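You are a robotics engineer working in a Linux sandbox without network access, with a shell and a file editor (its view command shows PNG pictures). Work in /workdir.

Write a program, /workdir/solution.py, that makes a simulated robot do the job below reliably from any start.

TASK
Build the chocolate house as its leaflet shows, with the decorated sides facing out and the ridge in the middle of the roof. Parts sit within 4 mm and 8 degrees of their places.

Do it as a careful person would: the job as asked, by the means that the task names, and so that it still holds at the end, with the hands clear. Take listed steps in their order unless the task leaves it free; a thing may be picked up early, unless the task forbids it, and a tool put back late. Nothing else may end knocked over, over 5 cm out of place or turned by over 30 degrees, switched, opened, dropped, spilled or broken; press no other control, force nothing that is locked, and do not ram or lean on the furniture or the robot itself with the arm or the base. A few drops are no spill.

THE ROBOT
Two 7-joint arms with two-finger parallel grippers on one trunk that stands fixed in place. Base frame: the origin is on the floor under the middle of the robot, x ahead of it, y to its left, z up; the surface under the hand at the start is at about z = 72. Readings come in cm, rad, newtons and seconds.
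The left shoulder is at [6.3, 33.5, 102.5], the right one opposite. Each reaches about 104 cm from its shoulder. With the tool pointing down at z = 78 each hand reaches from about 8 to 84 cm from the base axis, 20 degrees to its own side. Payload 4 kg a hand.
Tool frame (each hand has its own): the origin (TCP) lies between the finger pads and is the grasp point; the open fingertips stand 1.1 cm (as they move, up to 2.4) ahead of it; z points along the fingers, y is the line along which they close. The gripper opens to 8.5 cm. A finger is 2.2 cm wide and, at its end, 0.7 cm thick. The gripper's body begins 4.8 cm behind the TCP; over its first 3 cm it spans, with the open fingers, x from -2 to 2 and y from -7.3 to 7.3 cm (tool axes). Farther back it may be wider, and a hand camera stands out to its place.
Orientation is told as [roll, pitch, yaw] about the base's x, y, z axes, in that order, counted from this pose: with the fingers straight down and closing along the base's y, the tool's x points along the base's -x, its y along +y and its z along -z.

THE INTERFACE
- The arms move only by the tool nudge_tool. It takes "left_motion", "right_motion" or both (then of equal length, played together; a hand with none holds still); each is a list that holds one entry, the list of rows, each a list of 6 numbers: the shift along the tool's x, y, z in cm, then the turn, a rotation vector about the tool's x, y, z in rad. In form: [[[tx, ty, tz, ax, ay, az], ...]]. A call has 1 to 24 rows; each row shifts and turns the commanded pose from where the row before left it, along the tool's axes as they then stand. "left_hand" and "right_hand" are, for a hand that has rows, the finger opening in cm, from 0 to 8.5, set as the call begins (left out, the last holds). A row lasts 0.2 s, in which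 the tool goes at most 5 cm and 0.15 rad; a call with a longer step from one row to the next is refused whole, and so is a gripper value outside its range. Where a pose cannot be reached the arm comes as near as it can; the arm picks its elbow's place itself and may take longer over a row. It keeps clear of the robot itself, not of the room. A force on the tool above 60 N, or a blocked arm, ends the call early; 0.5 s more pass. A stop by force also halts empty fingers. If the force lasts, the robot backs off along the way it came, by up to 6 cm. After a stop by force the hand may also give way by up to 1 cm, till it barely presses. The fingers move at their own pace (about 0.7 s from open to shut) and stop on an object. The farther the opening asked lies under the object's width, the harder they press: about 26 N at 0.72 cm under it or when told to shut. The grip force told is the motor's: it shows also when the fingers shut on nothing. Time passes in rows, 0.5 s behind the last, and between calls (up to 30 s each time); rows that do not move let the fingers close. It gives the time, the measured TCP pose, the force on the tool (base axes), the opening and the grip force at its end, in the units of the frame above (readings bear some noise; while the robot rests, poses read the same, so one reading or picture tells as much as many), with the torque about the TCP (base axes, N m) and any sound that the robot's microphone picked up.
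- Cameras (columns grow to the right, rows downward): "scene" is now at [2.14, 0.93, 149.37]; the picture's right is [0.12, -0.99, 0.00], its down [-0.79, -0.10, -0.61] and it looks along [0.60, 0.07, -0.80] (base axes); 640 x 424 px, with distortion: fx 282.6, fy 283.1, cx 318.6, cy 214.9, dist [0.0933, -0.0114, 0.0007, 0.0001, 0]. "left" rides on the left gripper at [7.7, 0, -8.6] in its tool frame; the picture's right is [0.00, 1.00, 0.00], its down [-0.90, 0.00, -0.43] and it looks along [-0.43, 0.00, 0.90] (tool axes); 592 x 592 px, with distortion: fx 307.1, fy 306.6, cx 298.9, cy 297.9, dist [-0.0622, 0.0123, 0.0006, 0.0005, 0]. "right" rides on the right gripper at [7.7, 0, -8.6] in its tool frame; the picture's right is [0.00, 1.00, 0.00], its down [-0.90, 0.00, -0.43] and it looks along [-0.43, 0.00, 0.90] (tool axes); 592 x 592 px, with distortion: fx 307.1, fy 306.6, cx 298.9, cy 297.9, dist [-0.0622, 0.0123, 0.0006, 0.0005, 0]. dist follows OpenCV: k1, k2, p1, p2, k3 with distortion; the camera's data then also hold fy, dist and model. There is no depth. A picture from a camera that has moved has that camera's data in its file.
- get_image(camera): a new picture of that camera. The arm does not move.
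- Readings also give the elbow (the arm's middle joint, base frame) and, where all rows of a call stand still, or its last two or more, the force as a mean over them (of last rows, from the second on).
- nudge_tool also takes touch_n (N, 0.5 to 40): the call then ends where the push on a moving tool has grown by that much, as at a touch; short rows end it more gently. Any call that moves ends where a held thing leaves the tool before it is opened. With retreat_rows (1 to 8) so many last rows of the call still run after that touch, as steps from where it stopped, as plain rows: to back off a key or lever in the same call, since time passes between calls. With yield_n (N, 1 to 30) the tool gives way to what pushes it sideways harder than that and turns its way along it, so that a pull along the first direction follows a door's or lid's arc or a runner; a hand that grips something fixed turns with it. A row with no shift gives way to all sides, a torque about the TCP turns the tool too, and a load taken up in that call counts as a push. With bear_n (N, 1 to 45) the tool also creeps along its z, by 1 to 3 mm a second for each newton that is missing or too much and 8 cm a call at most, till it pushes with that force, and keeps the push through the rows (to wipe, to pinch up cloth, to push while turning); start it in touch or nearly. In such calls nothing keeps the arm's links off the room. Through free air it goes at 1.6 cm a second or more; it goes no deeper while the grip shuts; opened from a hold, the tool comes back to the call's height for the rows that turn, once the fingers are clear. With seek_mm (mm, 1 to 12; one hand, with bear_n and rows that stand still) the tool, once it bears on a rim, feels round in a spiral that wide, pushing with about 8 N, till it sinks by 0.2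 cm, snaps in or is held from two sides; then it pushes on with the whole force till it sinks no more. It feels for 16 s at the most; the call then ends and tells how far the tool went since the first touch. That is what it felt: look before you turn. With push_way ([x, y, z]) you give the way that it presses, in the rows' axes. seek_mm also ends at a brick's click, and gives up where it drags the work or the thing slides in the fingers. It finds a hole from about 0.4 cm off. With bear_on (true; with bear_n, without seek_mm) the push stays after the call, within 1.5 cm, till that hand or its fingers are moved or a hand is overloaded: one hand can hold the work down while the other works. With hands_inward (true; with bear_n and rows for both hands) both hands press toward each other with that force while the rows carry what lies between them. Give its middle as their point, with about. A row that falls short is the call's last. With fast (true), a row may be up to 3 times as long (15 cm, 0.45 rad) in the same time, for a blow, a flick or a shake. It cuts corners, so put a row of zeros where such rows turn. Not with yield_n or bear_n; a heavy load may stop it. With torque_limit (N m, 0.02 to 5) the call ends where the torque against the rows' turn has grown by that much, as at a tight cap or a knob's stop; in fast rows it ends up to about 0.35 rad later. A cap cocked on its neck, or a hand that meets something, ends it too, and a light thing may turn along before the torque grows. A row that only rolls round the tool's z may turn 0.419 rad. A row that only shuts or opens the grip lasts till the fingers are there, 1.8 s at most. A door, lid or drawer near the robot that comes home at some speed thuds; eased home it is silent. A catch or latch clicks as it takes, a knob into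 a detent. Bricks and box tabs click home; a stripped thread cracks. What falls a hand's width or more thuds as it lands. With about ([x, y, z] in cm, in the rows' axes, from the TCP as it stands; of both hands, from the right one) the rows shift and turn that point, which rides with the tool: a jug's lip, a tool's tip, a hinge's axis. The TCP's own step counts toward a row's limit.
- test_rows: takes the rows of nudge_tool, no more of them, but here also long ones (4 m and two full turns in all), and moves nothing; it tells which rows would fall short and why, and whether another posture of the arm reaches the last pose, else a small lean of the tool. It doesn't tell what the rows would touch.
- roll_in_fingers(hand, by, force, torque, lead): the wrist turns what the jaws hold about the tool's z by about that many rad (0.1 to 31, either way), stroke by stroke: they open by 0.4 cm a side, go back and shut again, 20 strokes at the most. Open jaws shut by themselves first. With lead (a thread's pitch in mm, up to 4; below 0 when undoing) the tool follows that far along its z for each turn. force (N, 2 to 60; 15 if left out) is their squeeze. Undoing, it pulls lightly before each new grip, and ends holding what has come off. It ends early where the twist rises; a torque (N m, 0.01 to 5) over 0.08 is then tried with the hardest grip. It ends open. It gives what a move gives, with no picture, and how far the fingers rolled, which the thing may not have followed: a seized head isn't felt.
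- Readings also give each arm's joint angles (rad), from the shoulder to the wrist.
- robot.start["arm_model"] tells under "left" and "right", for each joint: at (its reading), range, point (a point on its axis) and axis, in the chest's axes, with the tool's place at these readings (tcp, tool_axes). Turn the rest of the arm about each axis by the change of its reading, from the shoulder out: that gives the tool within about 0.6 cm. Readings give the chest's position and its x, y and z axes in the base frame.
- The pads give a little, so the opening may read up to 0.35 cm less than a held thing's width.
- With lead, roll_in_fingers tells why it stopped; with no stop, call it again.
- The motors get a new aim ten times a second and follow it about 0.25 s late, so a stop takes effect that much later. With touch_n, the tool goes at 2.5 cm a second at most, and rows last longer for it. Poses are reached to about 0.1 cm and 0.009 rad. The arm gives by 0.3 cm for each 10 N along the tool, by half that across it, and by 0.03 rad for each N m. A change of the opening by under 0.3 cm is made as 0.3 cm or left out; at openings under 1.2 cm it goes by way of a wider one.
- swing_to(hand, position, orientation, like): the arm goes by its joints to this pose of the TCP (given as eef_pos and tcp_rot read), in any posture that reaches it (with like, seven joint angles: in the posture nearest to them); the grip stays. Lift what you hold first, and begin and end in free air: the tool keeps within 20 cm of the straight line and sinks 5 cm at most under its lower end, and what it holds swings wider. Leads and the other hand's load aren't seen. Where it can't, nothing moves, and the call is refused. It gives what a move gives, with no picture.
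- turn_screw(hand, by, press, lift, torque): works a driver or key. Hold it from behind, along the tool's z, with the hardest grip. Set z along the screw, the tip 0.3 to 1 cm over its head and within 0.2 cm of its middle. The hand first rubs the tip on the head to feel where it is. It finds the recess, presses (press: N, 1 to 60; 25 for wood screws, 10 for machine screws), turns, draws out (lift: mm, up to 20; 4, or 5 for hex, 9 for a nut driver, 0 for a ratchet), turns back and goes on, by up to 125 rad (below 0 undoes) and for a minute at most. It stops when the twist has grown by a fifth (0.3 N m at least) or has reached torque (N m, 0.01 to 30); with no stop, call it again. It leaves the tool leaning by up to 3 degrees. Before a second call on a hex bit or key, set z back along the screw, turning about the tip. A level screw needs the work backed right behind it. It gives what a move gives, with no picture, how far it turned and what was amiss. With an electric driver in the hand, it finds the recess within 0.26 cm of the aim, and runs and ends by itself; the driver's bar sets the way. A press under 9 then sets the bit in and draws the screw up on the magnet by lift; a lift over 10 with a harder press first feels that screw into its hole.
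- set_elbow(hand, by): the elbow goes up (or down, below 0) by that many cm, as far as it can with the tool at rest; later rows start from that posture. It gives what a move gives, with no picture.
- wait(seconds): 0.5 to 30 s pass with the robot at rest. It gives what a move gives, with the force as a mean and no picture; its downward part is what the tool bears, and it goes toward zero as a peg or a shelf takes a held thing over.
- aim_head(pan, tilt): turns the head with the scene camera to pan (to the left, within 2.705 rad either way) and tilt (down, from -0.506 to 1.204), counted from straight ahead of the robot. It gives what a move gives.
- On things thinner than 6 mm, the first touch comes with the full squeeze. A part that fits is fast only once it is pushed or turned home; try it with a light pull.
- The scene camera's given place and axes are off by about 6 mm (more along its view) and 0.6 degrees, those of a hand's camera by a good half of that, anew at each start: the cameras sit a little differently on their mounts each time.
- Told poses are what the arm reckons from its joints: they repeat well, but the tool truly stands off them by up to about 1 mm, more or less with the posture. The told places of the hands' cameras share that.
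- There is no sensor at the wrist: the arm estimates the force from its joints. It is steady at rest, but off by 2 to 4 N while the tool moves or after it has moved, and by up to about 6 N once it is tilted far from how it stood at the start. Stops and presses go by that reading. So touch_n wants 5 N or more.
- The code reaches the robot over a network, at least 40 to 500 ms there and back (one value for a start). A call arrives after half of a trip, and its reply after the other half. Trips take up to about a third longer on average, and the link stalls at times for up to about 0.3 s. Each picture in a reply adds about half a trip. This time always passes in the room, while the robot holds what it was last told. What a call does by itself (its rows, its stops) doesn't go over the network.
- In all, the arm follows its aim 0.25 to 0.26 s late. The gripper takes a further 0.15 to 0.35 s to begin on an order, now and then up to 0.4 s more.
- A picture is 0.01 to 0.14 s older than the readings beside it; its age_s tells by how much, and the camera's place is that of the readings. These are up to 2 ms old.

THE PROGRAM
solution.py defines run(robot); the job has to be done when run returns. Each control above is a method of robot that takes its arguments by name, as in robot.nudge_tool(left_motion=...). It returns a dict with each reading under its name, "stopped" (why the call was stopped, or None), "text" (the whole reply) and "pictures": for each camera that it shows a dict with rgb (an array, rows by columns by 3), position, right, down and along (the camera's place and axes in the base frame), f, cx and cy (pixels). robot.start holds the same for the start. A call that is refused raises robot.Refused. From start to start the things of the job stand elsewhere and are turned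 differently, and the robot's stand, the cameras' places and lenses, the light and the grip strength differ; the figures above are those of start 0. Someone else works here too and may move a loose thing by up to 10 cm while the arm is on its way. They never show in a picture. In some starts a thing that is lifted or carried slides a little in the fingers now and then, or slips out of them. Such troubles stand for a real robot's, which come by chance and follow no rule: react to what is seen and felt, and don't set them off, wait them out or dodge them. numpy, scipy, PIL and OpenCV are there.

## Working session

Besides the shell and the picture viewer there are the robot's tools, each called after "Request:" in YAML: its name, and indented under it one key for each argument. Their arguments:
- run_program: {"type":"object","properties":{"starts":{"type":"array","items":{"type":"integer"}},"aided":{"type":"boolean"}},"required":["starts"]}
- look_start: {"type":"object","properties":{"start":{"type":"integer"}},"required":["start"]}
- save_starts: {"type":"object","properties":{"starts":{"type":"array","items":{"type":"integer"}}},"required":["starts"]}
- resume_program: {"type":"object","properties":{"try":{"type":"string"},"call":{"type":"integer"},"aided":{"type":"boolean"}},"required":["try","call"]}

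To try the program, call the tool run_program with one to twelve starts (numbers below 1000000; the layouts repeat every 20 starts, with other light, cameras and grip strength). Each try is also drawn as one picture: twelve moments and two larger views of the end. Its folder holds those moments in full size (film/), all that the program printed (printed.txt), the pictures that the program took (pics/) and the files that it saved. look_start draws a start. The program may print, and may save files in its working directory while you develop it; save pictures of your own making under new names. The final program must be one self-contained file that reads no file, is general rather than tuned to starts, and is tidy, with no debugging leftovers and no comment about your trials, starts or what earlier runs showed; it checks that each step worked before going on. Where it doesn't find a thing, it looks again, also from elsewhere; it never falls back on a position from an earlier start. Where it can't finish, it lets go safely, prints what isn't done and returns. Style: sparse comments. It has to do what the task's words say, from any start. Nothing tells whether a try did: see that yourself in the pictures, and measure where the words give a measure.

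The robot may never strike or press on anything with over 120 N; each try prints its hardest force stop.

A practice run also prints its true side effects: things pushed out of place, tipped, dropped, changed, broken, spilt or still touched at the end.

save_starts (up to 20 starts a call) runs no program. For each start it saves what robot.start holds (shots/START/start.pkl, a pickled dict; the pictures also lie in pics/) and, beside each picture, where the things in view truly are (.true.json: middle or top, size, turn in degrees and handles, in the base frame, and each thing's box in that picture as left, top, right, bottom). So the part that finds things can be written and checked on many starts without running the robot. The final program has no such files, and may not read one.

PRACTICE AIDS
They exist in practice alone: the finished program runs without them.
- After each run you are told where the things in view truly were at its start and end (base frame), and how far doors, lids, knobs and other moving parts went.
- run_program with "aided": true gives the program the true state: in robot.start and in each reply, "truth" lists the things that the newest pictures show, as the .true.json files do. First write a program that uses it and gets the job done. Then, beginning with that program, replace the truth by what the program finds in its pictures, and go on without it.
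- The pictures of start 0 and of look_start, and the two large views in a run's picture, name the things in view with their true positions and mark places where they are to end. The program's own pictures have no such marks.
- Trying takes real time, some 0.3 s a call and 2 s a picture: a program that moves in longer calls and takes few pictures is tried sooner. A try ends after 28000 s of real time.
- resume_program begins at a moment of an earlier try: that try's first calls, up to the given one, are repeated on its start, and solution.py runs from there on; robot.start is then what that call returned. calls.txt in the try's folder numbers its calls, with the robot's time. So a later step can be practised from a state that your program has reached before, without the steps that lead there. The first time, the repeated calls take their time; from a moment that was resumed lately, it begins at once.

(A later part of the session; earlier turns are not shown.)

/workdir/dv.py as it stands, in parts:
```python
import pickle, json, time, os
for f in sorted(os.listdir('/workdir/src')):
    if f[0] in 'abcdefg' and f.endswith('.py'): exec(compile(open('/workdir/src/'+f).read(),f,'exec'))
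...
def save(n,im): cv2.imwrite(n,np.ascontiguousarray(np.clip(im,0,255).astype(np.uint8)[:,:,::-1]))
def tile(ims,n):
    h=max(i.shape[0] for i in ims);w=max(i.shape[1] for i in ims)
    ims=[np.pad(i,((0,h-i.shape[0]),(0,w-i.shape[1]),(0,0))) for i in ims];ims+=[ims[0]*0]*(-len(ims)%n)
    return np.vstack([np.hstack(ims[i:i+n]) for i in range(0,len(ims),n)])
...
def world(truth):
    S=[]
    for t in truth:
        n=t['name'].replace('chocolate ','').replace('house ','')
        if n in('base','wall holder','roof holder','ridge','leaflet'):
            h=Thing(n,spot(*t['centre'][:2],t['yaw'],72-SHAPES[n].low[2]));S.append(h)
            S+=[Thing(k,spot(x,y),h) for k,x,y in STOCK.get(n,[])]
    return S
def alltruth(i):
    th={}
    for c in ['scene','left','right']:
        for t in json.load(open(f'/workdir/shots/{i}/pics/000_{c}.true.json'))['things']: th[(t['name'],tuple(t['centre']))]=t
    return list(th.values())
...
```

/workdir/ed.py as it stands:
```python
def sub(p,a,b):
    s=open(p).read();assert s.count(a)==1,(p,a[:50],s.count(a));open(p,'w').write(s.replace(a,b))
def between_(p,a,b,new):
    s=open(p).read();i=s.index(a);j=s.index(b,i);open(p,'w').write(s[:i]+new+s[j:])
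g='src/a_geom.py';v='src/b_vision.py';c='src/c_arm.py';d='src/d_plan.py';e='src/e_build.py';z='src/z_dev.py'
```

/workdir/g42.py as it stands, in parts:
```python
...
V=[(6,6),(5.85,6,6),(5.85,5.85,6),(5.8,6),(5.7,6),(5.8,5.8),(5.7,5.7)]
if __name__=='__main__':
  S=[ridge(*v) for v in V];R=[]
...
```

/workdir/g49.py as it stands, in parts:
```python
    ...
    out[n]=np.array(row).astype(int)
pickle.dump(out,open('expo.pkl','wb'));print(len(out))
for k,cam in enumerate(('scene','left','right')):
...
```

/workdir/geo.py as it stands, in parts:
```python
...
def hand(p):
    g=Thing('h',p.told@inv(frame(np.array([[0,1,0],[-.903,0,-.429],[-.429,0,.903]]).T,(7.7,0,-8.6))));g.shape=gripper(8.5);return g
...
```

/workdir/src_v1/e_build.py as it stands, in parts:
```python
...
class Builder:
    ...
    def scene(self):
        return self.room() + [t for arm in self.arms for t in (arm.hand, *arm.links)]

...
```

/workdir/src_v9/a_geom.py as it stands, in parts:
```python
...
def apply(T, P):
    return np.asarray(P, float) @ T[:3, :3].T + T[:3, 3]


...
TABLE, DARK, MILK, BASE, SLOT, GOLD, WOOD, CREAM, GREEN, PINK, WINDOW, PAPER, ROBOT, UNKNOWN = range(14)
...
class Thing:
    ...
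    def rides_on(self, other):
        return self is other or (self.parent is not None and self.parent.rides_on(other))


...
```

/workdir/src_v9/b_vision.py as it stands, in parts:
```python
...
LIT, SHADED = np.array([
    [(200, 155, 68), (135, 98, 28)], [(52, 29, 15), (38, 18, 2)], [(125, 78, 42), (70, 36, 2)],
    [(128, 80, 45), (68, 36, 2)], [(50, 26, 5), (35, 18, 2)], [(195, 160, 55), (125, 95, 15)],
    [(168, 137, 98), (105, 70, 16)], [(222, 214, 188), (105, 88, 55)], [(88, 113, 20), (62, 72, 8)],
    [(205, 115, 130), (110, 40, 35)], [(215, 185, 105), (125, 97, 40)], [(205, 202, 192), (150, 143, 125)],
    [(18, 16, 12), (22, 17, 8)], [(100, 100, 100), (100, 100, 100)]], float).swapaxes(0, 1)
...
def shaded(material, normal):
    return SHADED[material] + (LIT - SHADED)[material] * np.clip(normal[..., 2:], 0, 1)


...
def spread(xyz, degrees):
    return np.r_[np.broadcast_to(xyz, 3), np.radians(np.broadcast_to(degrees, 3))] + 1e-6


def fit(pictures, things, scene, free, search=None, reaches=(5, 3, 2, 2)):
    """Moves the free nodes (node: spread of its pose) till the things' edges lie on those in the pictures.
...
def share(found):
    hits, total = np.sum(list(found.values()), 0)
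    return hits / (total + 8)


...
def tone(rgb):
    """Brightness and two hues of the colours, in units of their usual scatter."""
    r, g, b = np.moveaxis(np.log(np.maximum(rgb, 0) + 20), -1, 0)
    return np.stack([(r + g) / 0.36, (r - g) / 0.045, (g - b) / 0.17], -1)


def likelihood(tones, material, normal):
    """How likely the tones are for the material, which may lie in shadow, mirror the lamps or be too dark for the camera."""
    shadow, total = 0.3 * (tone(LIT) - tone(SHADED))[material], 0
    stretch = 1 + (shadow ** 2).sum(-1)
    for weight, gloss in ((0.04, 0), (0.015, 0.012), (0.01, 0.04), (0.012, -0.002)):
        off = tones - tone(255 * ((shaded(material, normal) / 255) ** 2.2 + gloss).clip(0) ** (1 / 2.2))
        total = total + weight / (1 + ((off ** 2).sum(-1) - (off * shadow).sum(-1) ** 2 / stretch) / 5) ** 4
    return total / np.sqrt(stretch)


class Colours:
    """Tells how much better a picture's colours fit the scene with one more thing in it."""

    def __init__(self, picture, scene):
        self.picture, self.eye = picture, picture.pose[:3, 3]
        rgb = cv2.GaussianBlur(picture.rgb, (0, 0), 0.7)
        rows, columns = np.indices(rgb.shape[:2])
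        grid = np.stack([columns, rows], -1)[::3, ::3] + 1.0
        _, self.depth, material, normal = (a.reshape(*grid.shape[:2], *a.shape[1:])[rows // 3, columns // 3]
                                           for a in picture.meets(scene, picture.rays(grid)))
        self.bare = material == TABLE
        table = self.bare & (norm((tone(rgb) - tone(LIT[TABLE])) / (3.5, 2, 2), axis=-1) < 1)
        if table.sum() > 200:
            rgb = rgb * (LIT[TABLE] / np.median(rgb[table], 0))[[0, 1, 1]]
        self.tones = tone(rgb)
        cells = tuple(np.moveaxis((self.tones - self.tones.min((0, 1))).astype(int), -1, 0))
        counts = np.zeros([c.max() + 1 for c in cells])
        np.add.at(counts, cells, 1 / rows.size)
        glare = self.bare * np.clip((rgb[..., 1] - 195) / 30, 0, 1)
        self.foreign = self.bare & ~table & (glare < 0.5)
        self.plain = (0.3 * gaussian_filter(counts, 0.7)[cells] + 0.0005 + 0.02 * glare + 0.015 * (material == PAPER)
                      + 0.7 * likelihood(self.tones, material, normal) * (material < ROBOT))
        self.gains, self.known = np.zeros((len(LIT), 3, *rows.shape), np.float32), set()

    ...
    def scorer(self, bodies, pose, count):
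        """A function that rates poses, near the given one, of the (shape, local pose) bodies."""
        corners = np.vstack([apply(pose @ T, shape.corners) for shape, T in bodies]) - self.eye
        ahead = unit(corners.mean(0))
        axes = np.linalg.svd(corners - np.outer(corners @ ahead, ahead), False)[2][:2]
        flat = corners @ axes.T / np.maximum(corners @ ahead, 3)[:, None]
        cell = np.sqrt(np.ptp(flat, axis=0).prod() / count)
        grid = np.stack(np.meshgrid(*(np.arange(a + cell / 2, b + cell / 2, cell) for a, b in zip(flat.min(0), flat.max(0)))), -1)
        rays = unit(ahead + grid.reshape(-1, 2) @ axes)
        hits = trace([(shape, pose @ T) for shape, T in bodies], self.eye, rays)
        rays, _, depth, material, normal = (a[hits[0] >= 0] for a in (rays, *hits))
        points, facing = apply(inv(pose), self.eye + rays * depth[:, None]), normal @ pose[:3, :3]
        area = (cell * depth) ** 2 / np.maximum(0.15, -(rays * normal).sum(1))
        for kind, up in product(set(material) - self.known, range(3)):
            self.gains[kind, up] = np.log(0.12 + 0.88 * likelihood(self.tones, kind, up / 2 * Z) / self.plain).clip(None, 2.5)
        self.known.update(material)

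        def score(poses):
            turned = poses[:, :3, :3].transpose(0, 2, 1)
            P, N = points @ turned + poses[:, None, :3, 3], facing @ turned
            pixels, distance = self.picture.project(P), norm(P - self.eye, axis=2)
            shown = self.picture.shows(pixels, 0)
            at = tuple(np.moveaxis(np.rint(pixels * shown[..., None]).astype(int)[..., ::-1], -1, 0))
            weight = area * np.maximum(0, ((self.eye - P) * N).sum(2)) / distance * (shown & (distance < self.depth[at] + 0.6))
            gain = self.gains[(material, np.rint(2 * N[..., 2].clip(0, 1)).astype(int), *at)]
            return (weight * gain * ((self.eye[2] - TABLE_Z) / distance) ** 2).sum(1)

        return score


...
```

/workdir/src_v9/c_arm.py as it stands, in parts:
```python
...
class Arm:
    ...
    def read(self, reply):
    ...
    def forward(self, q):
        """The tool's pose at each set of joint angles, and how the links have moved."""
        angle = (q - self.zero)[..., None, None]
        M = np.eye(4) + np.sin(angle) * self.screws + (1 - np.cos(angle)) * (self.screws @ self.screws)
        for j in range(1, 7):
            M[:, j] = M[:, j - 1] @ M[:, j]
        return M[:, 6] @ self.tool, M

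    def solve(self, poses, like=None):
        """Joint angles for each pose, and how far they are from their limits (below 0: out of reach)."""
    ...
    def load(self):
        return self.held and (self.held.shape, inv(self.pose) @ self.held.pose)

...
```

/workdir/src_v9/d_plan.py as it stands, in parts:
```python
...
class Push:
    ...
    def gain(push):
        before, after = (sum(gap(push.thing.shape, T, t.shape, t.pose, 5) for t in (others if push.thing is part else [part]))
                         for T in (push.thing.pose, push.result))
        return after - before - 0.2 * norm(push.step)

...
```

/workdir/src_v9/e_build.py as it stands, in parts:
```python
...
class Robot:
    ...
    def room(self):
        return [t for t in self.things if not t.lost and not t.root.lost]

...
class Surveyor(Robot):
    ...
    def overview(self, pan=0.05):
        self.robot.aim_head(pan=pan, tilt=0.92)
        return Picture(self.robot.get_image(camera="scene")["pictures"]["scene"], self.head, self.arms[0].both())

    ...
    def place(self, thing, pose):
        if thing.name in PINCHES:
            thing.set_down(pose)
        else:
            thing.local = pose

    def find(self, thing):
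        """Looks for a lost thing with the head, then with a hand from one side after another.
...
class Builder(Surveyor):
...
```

View /workdir/v/a.png

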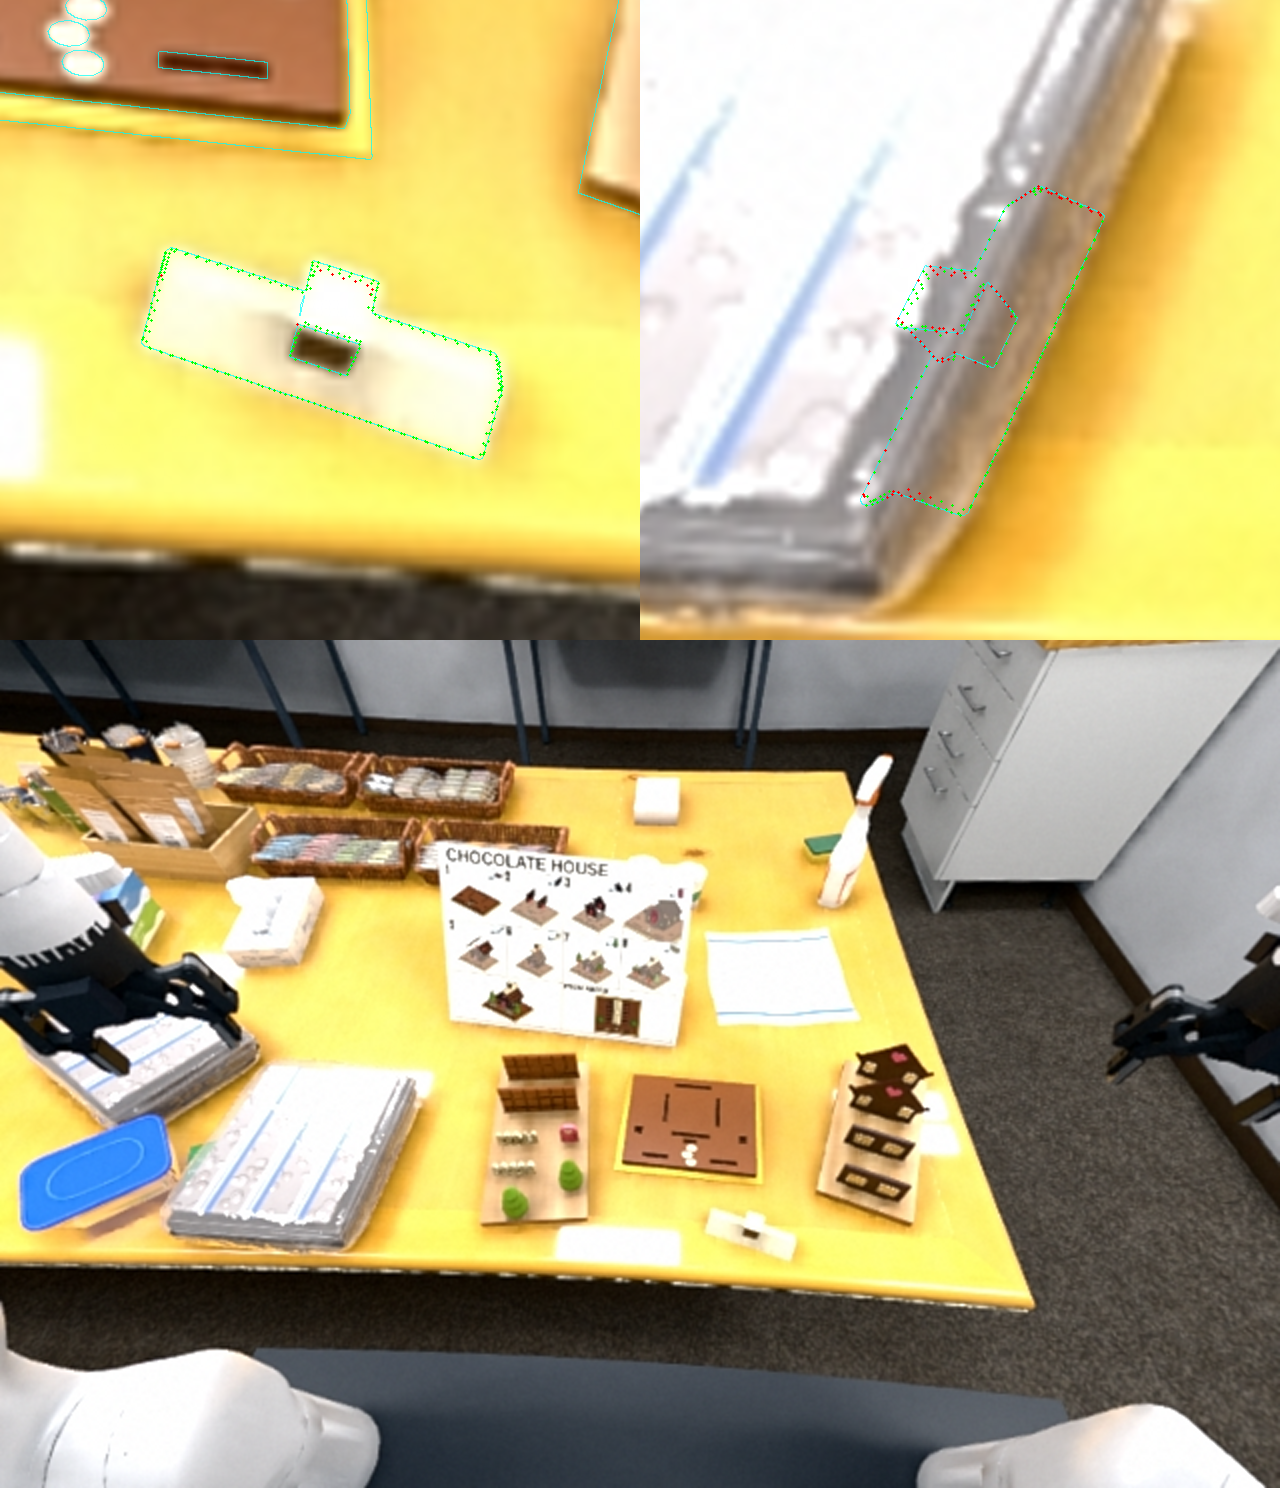

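```bash
cd /workdir && cat > b9.py <<'E'
# first finds under synthetic exposure
import sys
exec(open('dv.py').read().replace("/workdir/src",sys.argv[1]))
class NeedHand(Exception):pass
class Fake:
    def __init__(s,d,green):
        s.n=int(d.split('start')[1]);s.start=pickle.load(open(f'shots/{s.n%20}/start.pkl','rb'))
        fs=[f for f in sorted(glob.glob(d+'/pics/*scene.png'),key=lambda p:int(os.path.basename(p).split('_')[0])) if not os.path.basename(f).startswith('000')]
        s.j=json.load(open(fs[0][:-4]+'.json'));g=green/EX[s.n][1,1] if green else 1
        s.j['rgb']=np.clip(cv2.imread(fs[0])[:,:,::-1]*float(g),0,255).round();s.b=Builder(s);s.b.clear_view=lambda:0
        def la(*a):raise NeedHand
        s.b.look_at=la
        for a in s.b.arms:
            a.hand.local=a.parked;a.joints=a.solve(a.parked)[0][0]
            for link,M in zip(a.links,a.forward(a.joints[None])[1][0,[2,4]]): link.local=M
    def aim_head(s,**k):pass
    def get_image(s,camera):return dict(pictures={camera:s.j})
EX=pickle.load(open('expo.pkl','rb'))
_s=scan;L=[]
def scan(*a):
    f=_s(*a);L.append(f);return f
if __name__=='__main__':
  for d in sorted(sum((glob.glob('runs/'+p+'*') for p in sys.argv[2].split(',')),[])):
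    for green in map(int,sys.argv[3].split(',')):
        f=Fake(d,green);b=f.b;W={t.name:t for t in world(alltruth(f.n%20))};row=''
        for t in b.things:
            if not t.lost:continue
            try:b.find(t);tag=''
            except NeedHand:tag='HAND'
            if t.name not in W:row+=f' | {t.name[:4]} ?{tag}';t.lost=bool(tag);continue
            w=W[t.name];err=norm((t.middle-w.middle)[:2]);ok=[norm((apply(T,t.shape.centre)-w.middle)[:2])<4 for _,T in L[-1]]
            good=max([s for (s,_),o in zip(L[-1],ok) if o]+[-9]);bad=max([s for (s,T),o in zip(L[-1],ok) if norm((apply(T,t.shape.centre)-w.middle)[:2])>12]+[-9])
            p=b.overview();grp=[u for u in b.things if u.rides_on(t)]
            if tag or err>3:
                b.place(t,w.pose);t.lost=False;fr={t.root:spread((1,1,0),(0,0,2))};fit([p],grp,b.room(),fr,list(fr))
            e=share(fit([p],grp,b.room(),{t.root:spread(0,0)},None,(2,)))
            row+=f' | {t.name[:4]} {good:4.0f}/{bad:4.0f} {e:.2f} {tag}{"WRONG" if err>3 and not tag else ""}'
        print(f.n,green,row,flush=True)
E
export OMP_NUM_THREADS=1
(timeout 560 python3 b9.py /workdir/src_v9 035 0,110,235 > b9_old_a.txt 2>&1 &) ; timeout 560 python3 b9.py /workdir/src_v9 036 0,110,235 > b9_old_b.txt 2>&1; sleep 3; cat b9_old_a.txt b9_old_b.txt
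```

```text
1010 0  | base  405/  -9 0.89  | roof  423/ 121 0.91  | wall  374/   0 0.98  | leaf ? | ridg   65/  31 0.92 
1010 110  | base  410/  -9 0.89  | roof  429/ 116 0.91  | wall  374/  40 0.98  | leaf ? | ridg   66/  28 0.92 
1010 235  | base  261/  -9 0.90  | roof   -9/   2 0.92 WRONG | wall   -9/   3 0.98 HAND | leaf ? | ridg   31/  34 0.92 HAND
1031 0  | base  488/  -9 0.93  | roof  532/ 136 0.92  | wall  413/  -9 0.96  | leaf 1159/  -9 0.87  | ridg   85/  -9 0.85 
1031 110  | base  488/  -9 0.92  | roof  527/ 135 0.92  | wall  412/  -9 0.96  | leaf 1150/  -9 0.87  | ridg   85/  -9 0.81 
1031 235  | base  401/  -9 0.93  | roof  325/  13 0.93  | wall  146/   0 0.97  | leaf   -9/  27 0.73  | ridg   15/   5 0.62 
1052 0  | base  402/  -9 0.92  | roof  400/  58 0.88  | wall  304/   0 0.96  | leaf  898/  -9 0.75  | ridg   69/   4 0.96 
1052 110  | base  401/  -9 0.92  | roof  398/  56 0.88  | wall  299/   0 0.96  | leaf  887/  -9 0.79  | ridg   70/   5 0.96 
1052 235  | base  352/  -9 0.93  | roof  225/   0 0.88  | wall  213/   0 0.96  | leaf  550/  -9 0.77  | ridg   47/  22 0.97 
1073 0  | base  447/  -9 0.95  | roof  485/ 136 0.88  | wall  273/   0 0.93  | leaf 1155/  -9 0.70  | ridg   74/  17 0.97 
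1073 110  | base  448/  -9 0.95  | roof  483/ 135 0.88  | wall  274/   0 0.93  | leaf 1152/  -9 0.70  | ridg   75/  17 0.97 
1073 235  | base  369/  -9 0.96  | roof  273/  22 0.88  | wall   99/   0 0.91  | leaf  524/  -9 0.64  | ridg   43/  28 0.97 
1094 0  | base  402/  -9 0.93  | roof  488/ 154 0.91  | wall ? | leaf 1054/  -9 0.92  | ridg   74/  18 0.91 
1094 110  | base  404/  -9 0.93  | roof  488/ 149 0.90  | wall ? | leaf 1063/  -9 0.94  | ridg   75/  18 0.92 
1094 235  | base  389/  -9 0.94  | roof  417/  81 0.90  | wall ? | leaf  461/  -9 0.86  | ridg   24/  26 0.90 
1115 0  | base  343/  -9 0.92  | roof  464/ 132 0.92  | wall  248/  -9 0.96  | leaf ? | ridg   66/  17 0.89 
1115 110  | base  343/  -9 0.92  | roof  464/ 133 0.92  | wall  250/  -9 0.96  | leaf ? | ridg   66/  18 0.89 
1115 235  | base  227/  -9 0.92  | roof  281/  19 0.92  | wall   82/   0 0.96  | leaf ? | ridg   24/  24 0.88 
1136 0  | base  437/  -9 0.87  | roof  544/ 112 0.93  | wall  281/  -9 0.92  | leaf 1064/  -9 0.72  | ridg   77/  18 0.96 
1136 110  | base  431/  -9 0.87  | roof  537/ 114 0.93  | wall  282/  -9 0.92  | leaf  986/  -9 0.73  | ridg   76/  26 0.96 
1136 235  | base  378/  -9 0.88  | roof  366/  23 0.93  | wall   90/   0 0.92  | leaf  227/  -9 0.76  | ridg   -9/  26 0.96 WRONG
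1157 0  | base  458/  -9 0.91  | roof  534/ 103 0.88  | wall  323/  -9 0.95  | leaf 1200/  -9 0.82  | ridg   88/  13 0.96 
1157 110  | base  456/  -9 0.91  | roof  536/ 106 0.87  | wall  319/  -9 0.95  | leaf 1231/  -9 0.80  | ridg   89/  -9 0.95 
1157 235  | base  394/  -9 0.93  | roof  330/   0 0.87  | wall  148/   0 0.96  | leaf  239/ 176 0.82  | ridg   12/  34 0.84 WRONG
1178 0  | base  469/  -9 0.96  | roof  531/ 102 0.92  | wall  311/   0 0.97  | leaf 1172/  -9 0.75  | ridg   86/  22 0.91 
1178 110  | base  470/  -9 0.96  | roof  533/ 103 0.91  | wall  313/   0 0.97  | leaf 1198/  -9 0.75  | ridg   87/  21 0.90 
1178 235  | base  340/  -9 0.97  | roof  211/   0 0.91  | wall   -9/   0 0.97 HAND | leaf  147/  66 0.73  | ridg   -9/  35 0.83 WRONG
1199 0  | base  463/  -9 0.97  | roof  535/ 125 0.92  | wall  233/  -9 0.96  | leaf 1229/  -9 0.91  | ridg   77/  38 0.96 
1199 110  | base  464/  -9 0.97  | roof  529/ 126 0.92  | wall  234/  -9 0.96  | leaf 1234/  -9 0.91  | ridg   76/  40 0.96 
1199 235  | base  343/  -9 0.98  | roof  204/   0 0.92  | wall   14/   0 0.95  | leaf  189/ 177 0.94  | ridg   -9/  37 0.96 WRONG
1200 0  | base  349/  -9 0.80  | roof  410/ 134 0.91  | wall  267/  -9 0.97  | leaf  987/  -9 0.89  | ridg   64/  10 0.94 
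1200 110  | base  351/  -9 0.79  | roof  413/ 133 0.91  | wall  268/  -9 0.97  | leaf  992/  -9 0.88  | ridg   65/  12 0.95 
1200 235  | base  291/  -9 0.83  | roof  202/  24 0.91  | wall  106/   0 0.97  | leaf  115/ 130 0.86  | ridg   21/   6 0.95 
1221 0  | base  455/  -9 0.91  | roof  457/  48 0.89  | wall  303/  -9 0.94  | leaf 1086/  -9 0.81  | ridg   80/   8 0.96 
1221 110  | base  451/  -9 0.91  | roof  459/  49 0.89  | wall  301/  -9 0.94  | leaf 1065/  -9 0.81  | ridg   82/   8 0.96 
1221 235  | base  355/  -9 0.91  | roof  179/   0 0.89  | wall   83/   0 0.94  | leaf  295/  87 0.82  | ridg   15/  14 0.74 
1242 0  | base  456/  -9 0.92  | roof  550/ 135 0.93  | wall  344/  -9 0.94  | leaf  928/  -9 0.87  | ridg   64/  24 0.94 
1242 110  | base  415/  -9 0.92  | roof  479/ 102 0.93  | wall  287/  -9 0.94  | leaf  837/  -9 0.87  | ridg   76/  18 0.94 
1242 235  | base  338/  -9 0.93  | roof  333/  39 0.93  | wall  203/   0 0.94  | leaf   23/  10 0.81 WRONG | ridg   -9/  27 0.92 HAND
1263 0  | base  424/  -9 0.98  | roof  533/  84 0.89  | wall  290/  -9 0.95  | leaf 1089/  -9 0.69  | ridg   59/  11 0.92 
1263 110  | base  414/  -9 0.98  | roof  501/  -9 0.89  | wall  271/  -9 0.95  | leaf  975/  -9 0.69  | ridg   63/  10 0.92 
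1263 235  | base  324/  -9 0.97  | roof  389/  77 0.90  | wall  213/   0 0.94  | leaf  180/  34 0.67  | ridg   12/  29 0.86 WRONG
1284 0  | base  364/  -9 0.97  | roof  393/  72 0.94  | wall  222/   0 0.96  | leaf  990/  -9 0.80  | ridg   53/   6 0.93 
1284 110  | base  367/  -9 0.97  | roof  398/  75 0.93  | wall  226/   0 0.97  | leaf  996/  -9 0.79  | ridg   55/   4 0.93 
1284 235  | base  174/  -9 0.97  | roof   14/   0 0.93  | wall   -9/   0 0.97 HAND | leaf   -9/ 264 0.74 WRONG | ridg   -9/  47 0.92 HAND
1305 0  | base  413/  -9 0.96  | roof  457/ 142 0.89  | wall  261/  -9 0.96  | leaf ? | ridg   69/   7 0.96 
1305 110  | base  412/  -9 0.96  | roof  457/ 145 0.89  | wall  261/  -9 0.96  | leaf ? | ridg   69/   8 0.96 
1305 235  | base  325/  -9 0.97  | roof  172/  19 0.90  | wall  115/   0 0.96  | leaf ? | ridg   24/   8 0.95 
1326 0  | base  417/  -9 0.93  | roof  491/ 107 0.92  | wall  295/  10 0.97  | leaf 1087/  -9 0.64  | ridg   72/   7 0.97 
1326 110  | base  419/  -9 0.93  | roof  490/ 105 0.92  | wall  294/  11 0.97  | leaf 1085/  -9 0.65  | ridg   73/   8 0.97 
1326 235  | base  346/  -9 0.95  | roof  199/   0 0.92  | wall  146/   0 0.97  | leaf  110/ 104 0.63  | ridg   15/   6 0.97 
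1347 0  | base  414/  -9 0.96  | roof  393/  32 0.89  | wall  132/   0 0.96  | leaf  233/  58 0.73  | ridg   -9/  30 0.93 WRONG
1347 110  | base  435/  -9 0.95  | roof  479/  68 0.89  | wall  193/   0 0.95  | leaf  539/  -9 0.72  | ridg   18/  27 0.93 WRONG
1347 235  | base  402/  -9 0.96  | roof  359/  12 0.90  | wall  110/   0 0.95  | leaf  145/  66 0.72  | ridg   -9/  31 0.93 WRONG
1368 0  | base  364/  -9 0.97  | roof  472/ 125 0.90  | wall  305/  -9 0.93  | leaf 1039/  -9 0.74  | ridg   69/  14 0.94 
1368 110  | base  365/  -9 0.97  | roof  472/ 124 0.90  | wall  305/  -9 0.93  | leaf 1032/  -9 0.74  | ridg   70/  14 0.93 
1368 235  | base  331/  -9 0.97  | roof  387/  58 0.89  | wall  242/  -9 0.93  | leaf  515/  -9 0.74  | ridg   53/  22 0.93 
1389 0  | base  470/  -9 0.91  | roof  556/ 248 0.81  | wall  369/  -9 0.87  | leaf 1153/  -9 0.76  | ridg   88/  -9 0.71 
1389 110  | base  469/  -9 0.91  | roof  556/ 247 0.81  | wall  371/  -9 0.86  | leaf 1151/  -9 0.76  | ridg   90/  -9 0.69 
1389 235  | base  355/  -9 0.90  | roof  370/  91 0.80  | wall  146/   0 0.87  | leaf  283/ 126 0.61  | ridg   -9/  16 0.53 HAND
```

```bash
cd /workdir && cat > e1.py <<'E'
from ed import *
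between_(v,"def likelihood(","class Colours:",'''def likelihood(tones, material, normal, white):
    """How likely the tones are for the material, which may lie in shadow, mirror the lamps or be too dark for the camera.
    No colour can show brighter than white."""
    shadow, total = 0.3 * (tone(LIT) - tone(SHADED))[material], 0
    stretch = 1 + (shadow ** 2).sum(-1)
    for weight, gloss in ((0.04, 0), (0.015, 0.012), (0.01, 0.04), (0.012, -0.002)):
        off = tones - tone(np.minimum(white, 255 * ((shaded(material, normal) / 255) ** 2.2 + gloss).clip(0) ** (1 / 2.2)))
        total = total + weight / (1 + ((off ** 2).sum(-1) - (off * shadow).sum(-1) ** 2 / stretch) / 5) ** 4
    return total / np.sqrt(stretch)


def exposure(rgb, bare):
    """Which of the bare pixels show the table, and the gains that give it its usual colour. Its red may be burnt out."""
    red, green, blue = np.moveaxis(rgb, -1, 0)
    rgb = np.stack([np.maximum(red, (red > 250) * green * LIT[TABLE, 0] / LIT[TABLE, 1]), green, blue], -1)
    table = bare & (norm((tone(rgb) - tone(LIT[TABLE])) / (3.5, 2, 2), axis=-1) < 1)
    return table, (LIT[TABLE] / np.median(rgb[table], 0))[[0, 1, 1]] if table.sum() > 200 else np.ones(3)


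''')
between_(v,"        table = self.bare & (norm","        cells = tuple",'''        table, gain = exposure(rgb, self.bare)
        self.tones, self.white = tone(rgb * gain), 255 * gain
''')
sub(v,"glare = self.bare * np.clip((rgb[..., 1] - 195) / 30, 0, 1)","glare = self.bare * np.clip(np.maximum(rgb[..., 1] * gain[1] - 195, rgb.min(2) - 215) / 30, 0, 1)")
sub(v,"likelihood(self.tones, material, normal)","likelihood(self.tones, material, normal, self.white)")
sub(v,"""            self.gains[kind, up] = np.log(0.12 + 0.88 * likelihood(self.tones, kind, up / 2 * Z) / self.plain).clip(None, 2.5)""",
"""            odds = likelihood(self.tones, kind, up / 2 * Z, self.white) / self.plain
            self.gains[kind, up] = np.log(0.12 + 0.88 * odds).clip(None, 2.5)""")
E
python3 e1.py; export OMP_NUM_THREADS=1
(timeout 560 python3 b9.py /workdir/src 035 0,210,235,252 > b9_a.txt 2>&1 &) ; timeout 560 python3 b9.py /workdir/src 036 0,210,235,252 > b9_b.txt 2>&1; sleep 8; cat b9_a.txt b9_b.txt
```

```text
1010 0  | base  401/  -9 0.89  | roof  420/ 120 0.91  | wall  373/   0 0.98  | leaf ? | ridg   60/  27 0.92 
1010 210  | base  357/  -9 0.90  | roof  340/  79 0.92  | wall  357/  -9 0.98  | leaf ? | ridg   32/  29 0.92 
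1010 235  | base  353/  -9 0.90  | roof  319/  47 0.92  | wall  336/  -9 0.98  | leaf ? | ridg   36/  25 0.92 
1010 252  | base  360/  -9 0.89  | roof  270/  21 0.92  | wall  279/  12 0.98  | leaf ? | ridg   32/  11 0.92 
1031 0  | base  488/  -9 0.93  | roof  532/ 136 0.92  | wall  413/  -9 0.96  | leaf 1159/  -9 0.87  | ridg   85/  -9 0.85 
1031 210  | base  475/  -9 0.93  | roof  527/ 135 0.92  | wall  395/  -9 0.96  | leaf  501/  -9 0.83  | ridg   60/  -9 0.67 
1031 235  | base  462/  -9 0.93  | roof  562/ 171 0.93  | wall  405/  -9 0.97  | leaf  423/  -9 0.86  | ridg   57/  -9 0.61 
1031 252  | base  472/  -9 0.91  | roof  525/ 134 0.92  | wall  381/  -9 0.97  | leaf  429/  -9 0.80  | ridg   45/   9 0.53 HAND
1052 0  | base  402/  -9 0.92  | roof  400/  58 0.88  | wall  304/   0 0.96  | leaf  898/  -9 0.75  | ridg   69/   4 0.96 
1052 210  | base  366/  -9 0.93  | roof  365/  70 0.88  | wall  327/  50 0.96  | leaf  420/ 247 0.76  | ridg   48/  10 0.96 
1052 235  | base  359/  -9 0.93  | roof  351/  34 0.88  | wall  315/  -9 0.96  | leaf  198/  62 0.78  | ridg   49/  11 0.97 
1052 252  | base  369/  -9 0.93  | roof  291/   1 0.88  | wall  276/   1 0.96  | leaf  187/  55 0.69  | ridg   36/   7 0.96 
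1073 0  | base  447/  -9 0.95  | roof  485/ 136 0.88  | wall  273/   0 0.93  | leaf 1155/  -9 0.70  | ridg   74/  17 0.97 
1073 210  | base  412/  -9 0.96  | roof  449/ 142 0.88  | wall  269/  28 0.91  | leaf  362/ 197 0.67  | ridg   44/   9 0.97 
1073 235  | base  394/  -9 0.96  | roof  441/  -9 0.88  | wall  251/  -9 0.91  | leaf  264/ 133 0.64  | ridg   53/  17 0.97 
1073 252  | base  402/  -9 0.96  | roof  386/  68 0.88  | wall  211/   0 0.90  | leaf  186/  55 0.66  | ridg   39/   5 0.96 
1094 0  | base  402/  -9 0.93  | roof  488/ 154 0.91  | wall ? | leaf 1054/  -9 0.92  | ridg   74/  18 0.91 
1094 210  | base  408/  -9 0.93  | roof  461/  98 0.91  | wall ? | leaf  362/  -9 0.91  | ridg   71/  20 0.91 
1094 235  | base  391/  -9 0.94  | roof  447/  95 0.90  | wall ? | leaf  397/ 170 0.86  | ridg   30/  21 0.90 
1094 252  | base  382/  -9 0.94  | roof  462/ 100 0.90  | wall ? | leaf  464/  -9 0.78  | ridg   20/  25 0.88 WRONG
1115 0  | base  343/  -9 0.92  | roof  464/ 132 0.92  | wall  250/  -9 0.96  | leaf ? | ridg   66/  18 0.89 
1115 210  | base  320/  -9 0.92  | roof  412/ 112 0.92  | wall  213/  -9 0.96  | leaf ? | ridg   47/  19 0.89 
1115 235  | base  314/  -9 0.92  | roof  454/ 126 0.92  | wall  237/  -9 0.96  | leaf ? | ridg   39/  21 0.88 
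1115 252  | base  325/  -9 0.90  | roof  457/ 125 0.92  | wall  244/  -9 0.96  | leaf ? | ridg   48/  18 0.88 
1136 0  | base  434/  -9 0.87  | roof  513/  98 0.93  | wall  263/  -9 0.92  | leaf  896/  -9 0.73  | ridg   75/  15 0.96 
1136 210  | base  424/  -9 0.87  | roof  504/  97 0.93  | wall  264/  -9 0.92  | leaf  676/  -9 0.72  | ridg   65/  17 0.96 
1136 235  | base  410/  -9 0.88  | roof  547/ 123 0.93  | wall  293/  -9 0.93  | leaf  419/  -9 0.76  | ridg   50/  20 0.96 
1136 252  | base  416/  -9 0.87  | roof  535/ 119 0.93  | wall  287/  -9 0.93  | leaf  384/  -9 0.78  | ridg   41/  12 0.96 
1157 0  | base  454/  -9 0.91  | roof  535/ 103 0.88  | wall  322/  -9 0.95  | leaf 1183/  -9 0.82  | ridg   88/  18 0.96 
1157 210  | base  451/  -9 0.92  | roof  542/ 125 0.88  | wall  309/  -9 0.96  | leaf  588/ 298 0.79  | ridg   72/  18 0.94 
1157 235  | base  443/  -9 0.93  | roof  581/  -9 0.87  | wall  325/  -9 0.96  | leaf  377/ 191 0.80  | ridg   50/  24 0.84 
1157 252  | base  440/  -9 0.91  | roof  534/ 111 0.87  | wall  316/  -9 0.96  | leaf  334/ 147 0.78  | ridg   41/  15 0.87 
1178 0  | base  469/  -9 0.96  | roof  531/ 102 0.92  | wall  311/   0 0.97  | leaf 1172/  -9 0.75  | ridg   86/  22 0.91 
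1178 210  | base  468/  -9 0.96  | roof  534/  91 0.92  | wall  313/  -9 0.98  | leaf  450/ 203 0.77  | ridg   65/  22 0.83 
1178 235  | base  460/  -9 0.97  | roof  561/  98 0.91  | wall  342/  -9 0.97  | leaf  366/ 154 0.74  | ridg   27/  25 0.83 
1178 252  | base  467/  -9 0.97  | roof  512/  82 0.91  | wall  312/   0 0.97  | leaf  369/ 162 0.78  | ridg   25/  16 0.82 
1199 0  | base  462/  -9 0.97  | roof  535/ 125 0.92  | wall  233/  -9 0.96  | leaf 1229/  -9 0.91  | ridg   76/  36 0.96 
1199 210  | base  465/  -9 0.97  | roof  512/ 132 0.92  | wall  232/  -9 0.95  | leaf  833/  -9 0.90  | ridg   60/  28 0.96 
1199 235  | base  454/  -9 0.98  | roof  532/ 139 0.92  | wall  278/  -9 0.95  | leaf  340/ 109 0.92  | ridg   32/  27 0.96 
1199 252  | base  461/  -9 0.97  | roof  486/ 126 0.92  | wall  258/  -9 0.95  | leaf  404/ 178 0.92  | ridg   37/  19 0.96 
1200 0  | base  349/  -9 0.80  | roof  410/ 134 0.91  | wall  267/  -9 0.97  | leaf  987/  -9 0.89  | ridg   64/  10 0.94 
1200 210  | base  340/  -9 0.80  | roof  396/ 137 0.91  | wall  277/  -9 0.97  | leaf  496/  -9 0.88  | ridg   53/   3 0.95 
1200 235  | base  328/  -9 0.83  | roof  411/ 134 0.91  | wall  283/  -9 0.97  | leaf  275/ 121 0.87  | ridg   51/   4 0.95 
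1200 252  | base  334/  -9 0.82  | roof  383/ 122 0.91  | wall  251/   0 0.98  | leaf  274/ 118 0.86  | ridg   43/   8 0.95 
1221 0  | base  455/  -9 0.91  | roof  457/  48 0.89  | wall  303/  -9 0.94  | leaf 1086/  -9 0.81  | ridg   80/   8 0.96 
1221 210  | base  463/  -9 0.91  | roof  431/  57 0.89  | wall  273/  -9 0.94  | leaf  926/  -9 0.80  | ridg   79/   8 0.87 
1221 235  | base  448/  -9 0.91  | roof  523/ 102 0.89  | wall  315/  -9 0.94  | leaf  485/ 270 0.80  | ridg   49/   7 0.74 
1221 252  | base  429/  -9 0.90  | roof  524/ 100 0.89  | wall  319/  -9 0.94  | leaf  300/ 139 0.79  | ridg   43/   6 0.80 
1242 0  | base  456/  -9 0.92  | roof  550/ 135 0.93  | wall  344/  -9 0.94  | leaf  928/  -9 0.87  | ridg   64/  24 0.94 
1242 210  | base   68/   0 0.92  | roof   38/   0 0.93  | wall   -9/   0 0.94 HAND | leaf   -9/   0 0.87 HAND | ridg   -9/  27 0.94 WRONG
1242 235  | base  102/   0 0.93  | roof  249/   0 0.93  | wall  121/   0 0.94  | leaf  391/  -9 0.83  | ridg   -9/  15 0.92 HAND
1242 252  | base  148/   0 0.93  | roof  374/  59 0.92  | wall  216/  -9 0.93  | leaf  482/  -9 0.80  | ridg   11/  16 0.91 
1263 0  | base  424/  -9 0.98  | roof  533/  84 0.89  | wall  290/  -9 0.95  | leaf 1089/  -9 0.69  | ridg   59/  11 0.92 
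1263 210  | base  189/  -9 0.98  | roof  151/   0 0.90  | wall   77/   0 0.95  | leaf   -9/  64 0.69 WRONG | ridg   -9/  30 0.86 WRONG
1263 235  | base  199/  -9 0.97  | roof  246/  -9 0.90  | wall  123/  -9 0.94  | leaf  140/ 142 0.67  | ridg   -9/  24 0.86 WRONG
1263 252  | base  215/  -9 0.96  | roof  414/  -9 0.90  | wall  218/  -4 0.93  | leaf  406/ 379 0.64  | ridg   26/  13 0.82 
1284 0  | base  364/  -9 0.97  | roof  393/  72 0.94  | wall  222/   0 0.96  | leaf  990/  -9 0.80  | ridg   53/   6 0.93 
1284 210  | base  359/  -9 0.97  | roof  402/ 107 0.94  | wall  240/  -9 0.97  | leaf  604/ 343 0.72  | ridg   24/  11 0.93 
1284 235  | base  330/  -9 0.97  | roof  445/  93 0.93  | wall  229/   0 0.97  | leaf  219/  81 0.77  | ridg   31/  12 0.92 
1284 252  | base  339/  -9 0.97  | roof  381/  63 0.93  | wall  200/   0 0.97  | leaf   75/  12 0.79  | ridg   20/  12 0.92 
1305 0  | base  413/  -9 0.96  | roof  457/ 142 0.89  | wall  261/  -9 0.96  | leaf ? | ridg   69/   7 0.96 
1305 210  | base  397/  -9 0.97  | roof  457/ 154 0.90  | wall  286/  -9 0.96  | leaf ? | ridg   55/   4 0.95 
1305 235  | base  388/  -9 0.97  | roof  478/ 143 0.90  | wall  317/  -9 0.96  | leaf ? | ridg   53/   2 0.95 
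1305 252  | base  396/  -9 0.96  | roof  443/ 117 0.91  | wall  293/  -9 0.96  | leaf ? | ridg   43/   7 0.94 
1326 0  | base  417/  -9 0.93  | roof  491/ 107 0.92  | wall  295/  10 0.97  | leaf 1087/  -9 0.64  | ridg   72/   7 0.97 
1326 210  | base  398/  -9 0.93  | roof  515/ 134 0.92  | wall  321/  -9 0.96  | leaf  560/ 315 0.64  | ridg   59/   6 0.97 
1326 235  | base  392/  -9 0.95  | roof  520/ 128 0.92  | wall  330/  -9 0.97  | leaf  366/ 169 0.64  | ridg   55/  18 0.97 
1326 252  | base  406/  -9 0.95  | roof  467/ 102 0.92  | wall  299/  -9 0.97  | leaf  337/ 155 0.65  | ridg   45/  21 0.97 
1347 0  | base  445/  -9 0.96  | roof  567/  35 0.89  | wall  303/  -9 0.96  | leaf  328/ 103 0.71  | ridg   25/  22 0.93 
1347 210  | base  419/  -9 0.95  | roof  419/  38 0.89  | wall  152/   0 0.96  | leaf  286/  41 0.74  | ridg   -9/  29 0.93 WRONG
1347 235  | base  443/  -9 0.96  | roof  561/  38 0.89  | wall  302/  -9 0.95  | leaf  345/ 116 0.73  | ridg   21/  23 0.93 WRONG
1347 252  | base  445/  -9 0.95  | roof  532/  28 0.89  | wall  298/  -9 0.96  | leaf  405/ 151 0.70  | ridg   17/  17 0.92 
1368 0  | base  364/  -9 0.97  | roof  472/ 125 0.90  | wall  305/  -9 0.93  | leaf 1039/  -9 0.74  | ridg   69/  14 0.94 
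1368 210  | base  370/  -9 0.97  | roof  457/ 110 0.90  | wall  296/  -9 0.93  | leaf  624/ 306 0.75  | ridg   73/  15 0.93 
1368 235  | base  358/  -9 0.97  | roof  464/ 110 0.89  | wall  301/  -9 0.93  | leaf  335/ 176 0.74  | ridg   62/  17 0.93 
1368 252  | base  350/  -9 0.96  | roof  452/ 109 0.89  | wall  301/  -9 0.93  | leaf  349/ 130 0.76  | ridg   48/  19 0.93 
1389 0  | base  470/  -9 0.91  | roof  556/ 246 0.81  | wall  369/  -9 0.87  | leaf 1133/  -9 0.76  | ridg   88/  -9 0.71 
1389 210  | base  459/  -9 0.91  | roof  507/ 192 0.81  | wall  310/  -9 0.87  | leaf  489/  -9 0.77  | ridg   68/  -9 0.61 
1389 235  | base  453/  -9 0.90  | roof  523/ 210 0.80  | wall  297/  -9 0.87  | leaf  421/  -9 0.62  | ridg   31/  15 0.53 HAND
1389 252  | base  451/  -9 0.89  | roof  528/ 224 0.79  | wall  320/  -9 0.87  | leaf  459/  -9 0.57  | ridg   27/   8 0.48 HAND
```

```bash
cd /workdir && cat > e1.py <<'E'
from ed import *
between_(v,"    table = bare & (norm(","class Colours:",'''    gain = np.ones(3)
    for scatter in ((5, 2.5, 3), (3.5, 2, 2)):
        table = bare & (norm((tone(rgb * gain) - tone(LIT[TABLE])) / scatter, axis=-1) < 1)
        if table.sum() > 200:
            gain = (LIT[TABLE] / np.median(rgb[table], 0))[[0, 1, 1]]
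    return table, gain


''')
E
python3 e1.py; export OMP_NUM_THREADS=1
cat > g52.py <<'E'
import sys;sys.argv=['', '/workdir/src'];__name__='x'
exec(open('b9.py').read())
ims=[]
for d,g in (('036_start1242',0),('036_start1242',210),('036_start1263',0),('036_start1263',210),('036_start1347',0),('036_start1347',210)):
    f=Fake('runs/'+d,g);p=f.b.overview();W=world(alltruth(f.n%20));c=Colours(p,W)
    t,gain=exposure(cv2.GaussianBlur(p.rgb,(0,0),.7),c.bare);print(d,g,EX[f.n][1],gain,t.sum(),np.median(p.rgb[t],0),tone(np.median(p.rgb[t],0)*gain)-tone(LIT[TABLE]))
    im=p.rgb.copy();im[t]=im[t]*.5+(0,0,127);ims.append(im)
save('v/a.png',tile(ims,2))
E
python3 g52.py
```

```text
036_start1242 0 [195 168  86] [0.99 0.88 0.88] 47935 [202. 175.  92.] [-0.01  0.02 -0.84]
036_start1242 210 [195 168  86] [0.68 0.68 0.68] 30499 [255. 226. 121.] [-0.34 -2.69 -0.93]
036_start1263 0 [169 144  72] [1.15 1.05 1.05] 37222 [174. 148.  76.] [-0.01  0.   -0.73]
036_start1263 210 [169 144  72] [0.69 0.69 0.69] 28708 [255. 223. 117.] [-0.31 -2.43 -0.83]
036_start1347 0 [255 232 109] [0.66 0.66 0.66] 46880 [255. 234. 112.] [-0.42 -3.39 -0.4 ]
036_start1347 210 [255 232 109] [0.93 0.94 0.94] 13440 [215. 165.  73.] [ 0.01  0.   -0.04]
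```

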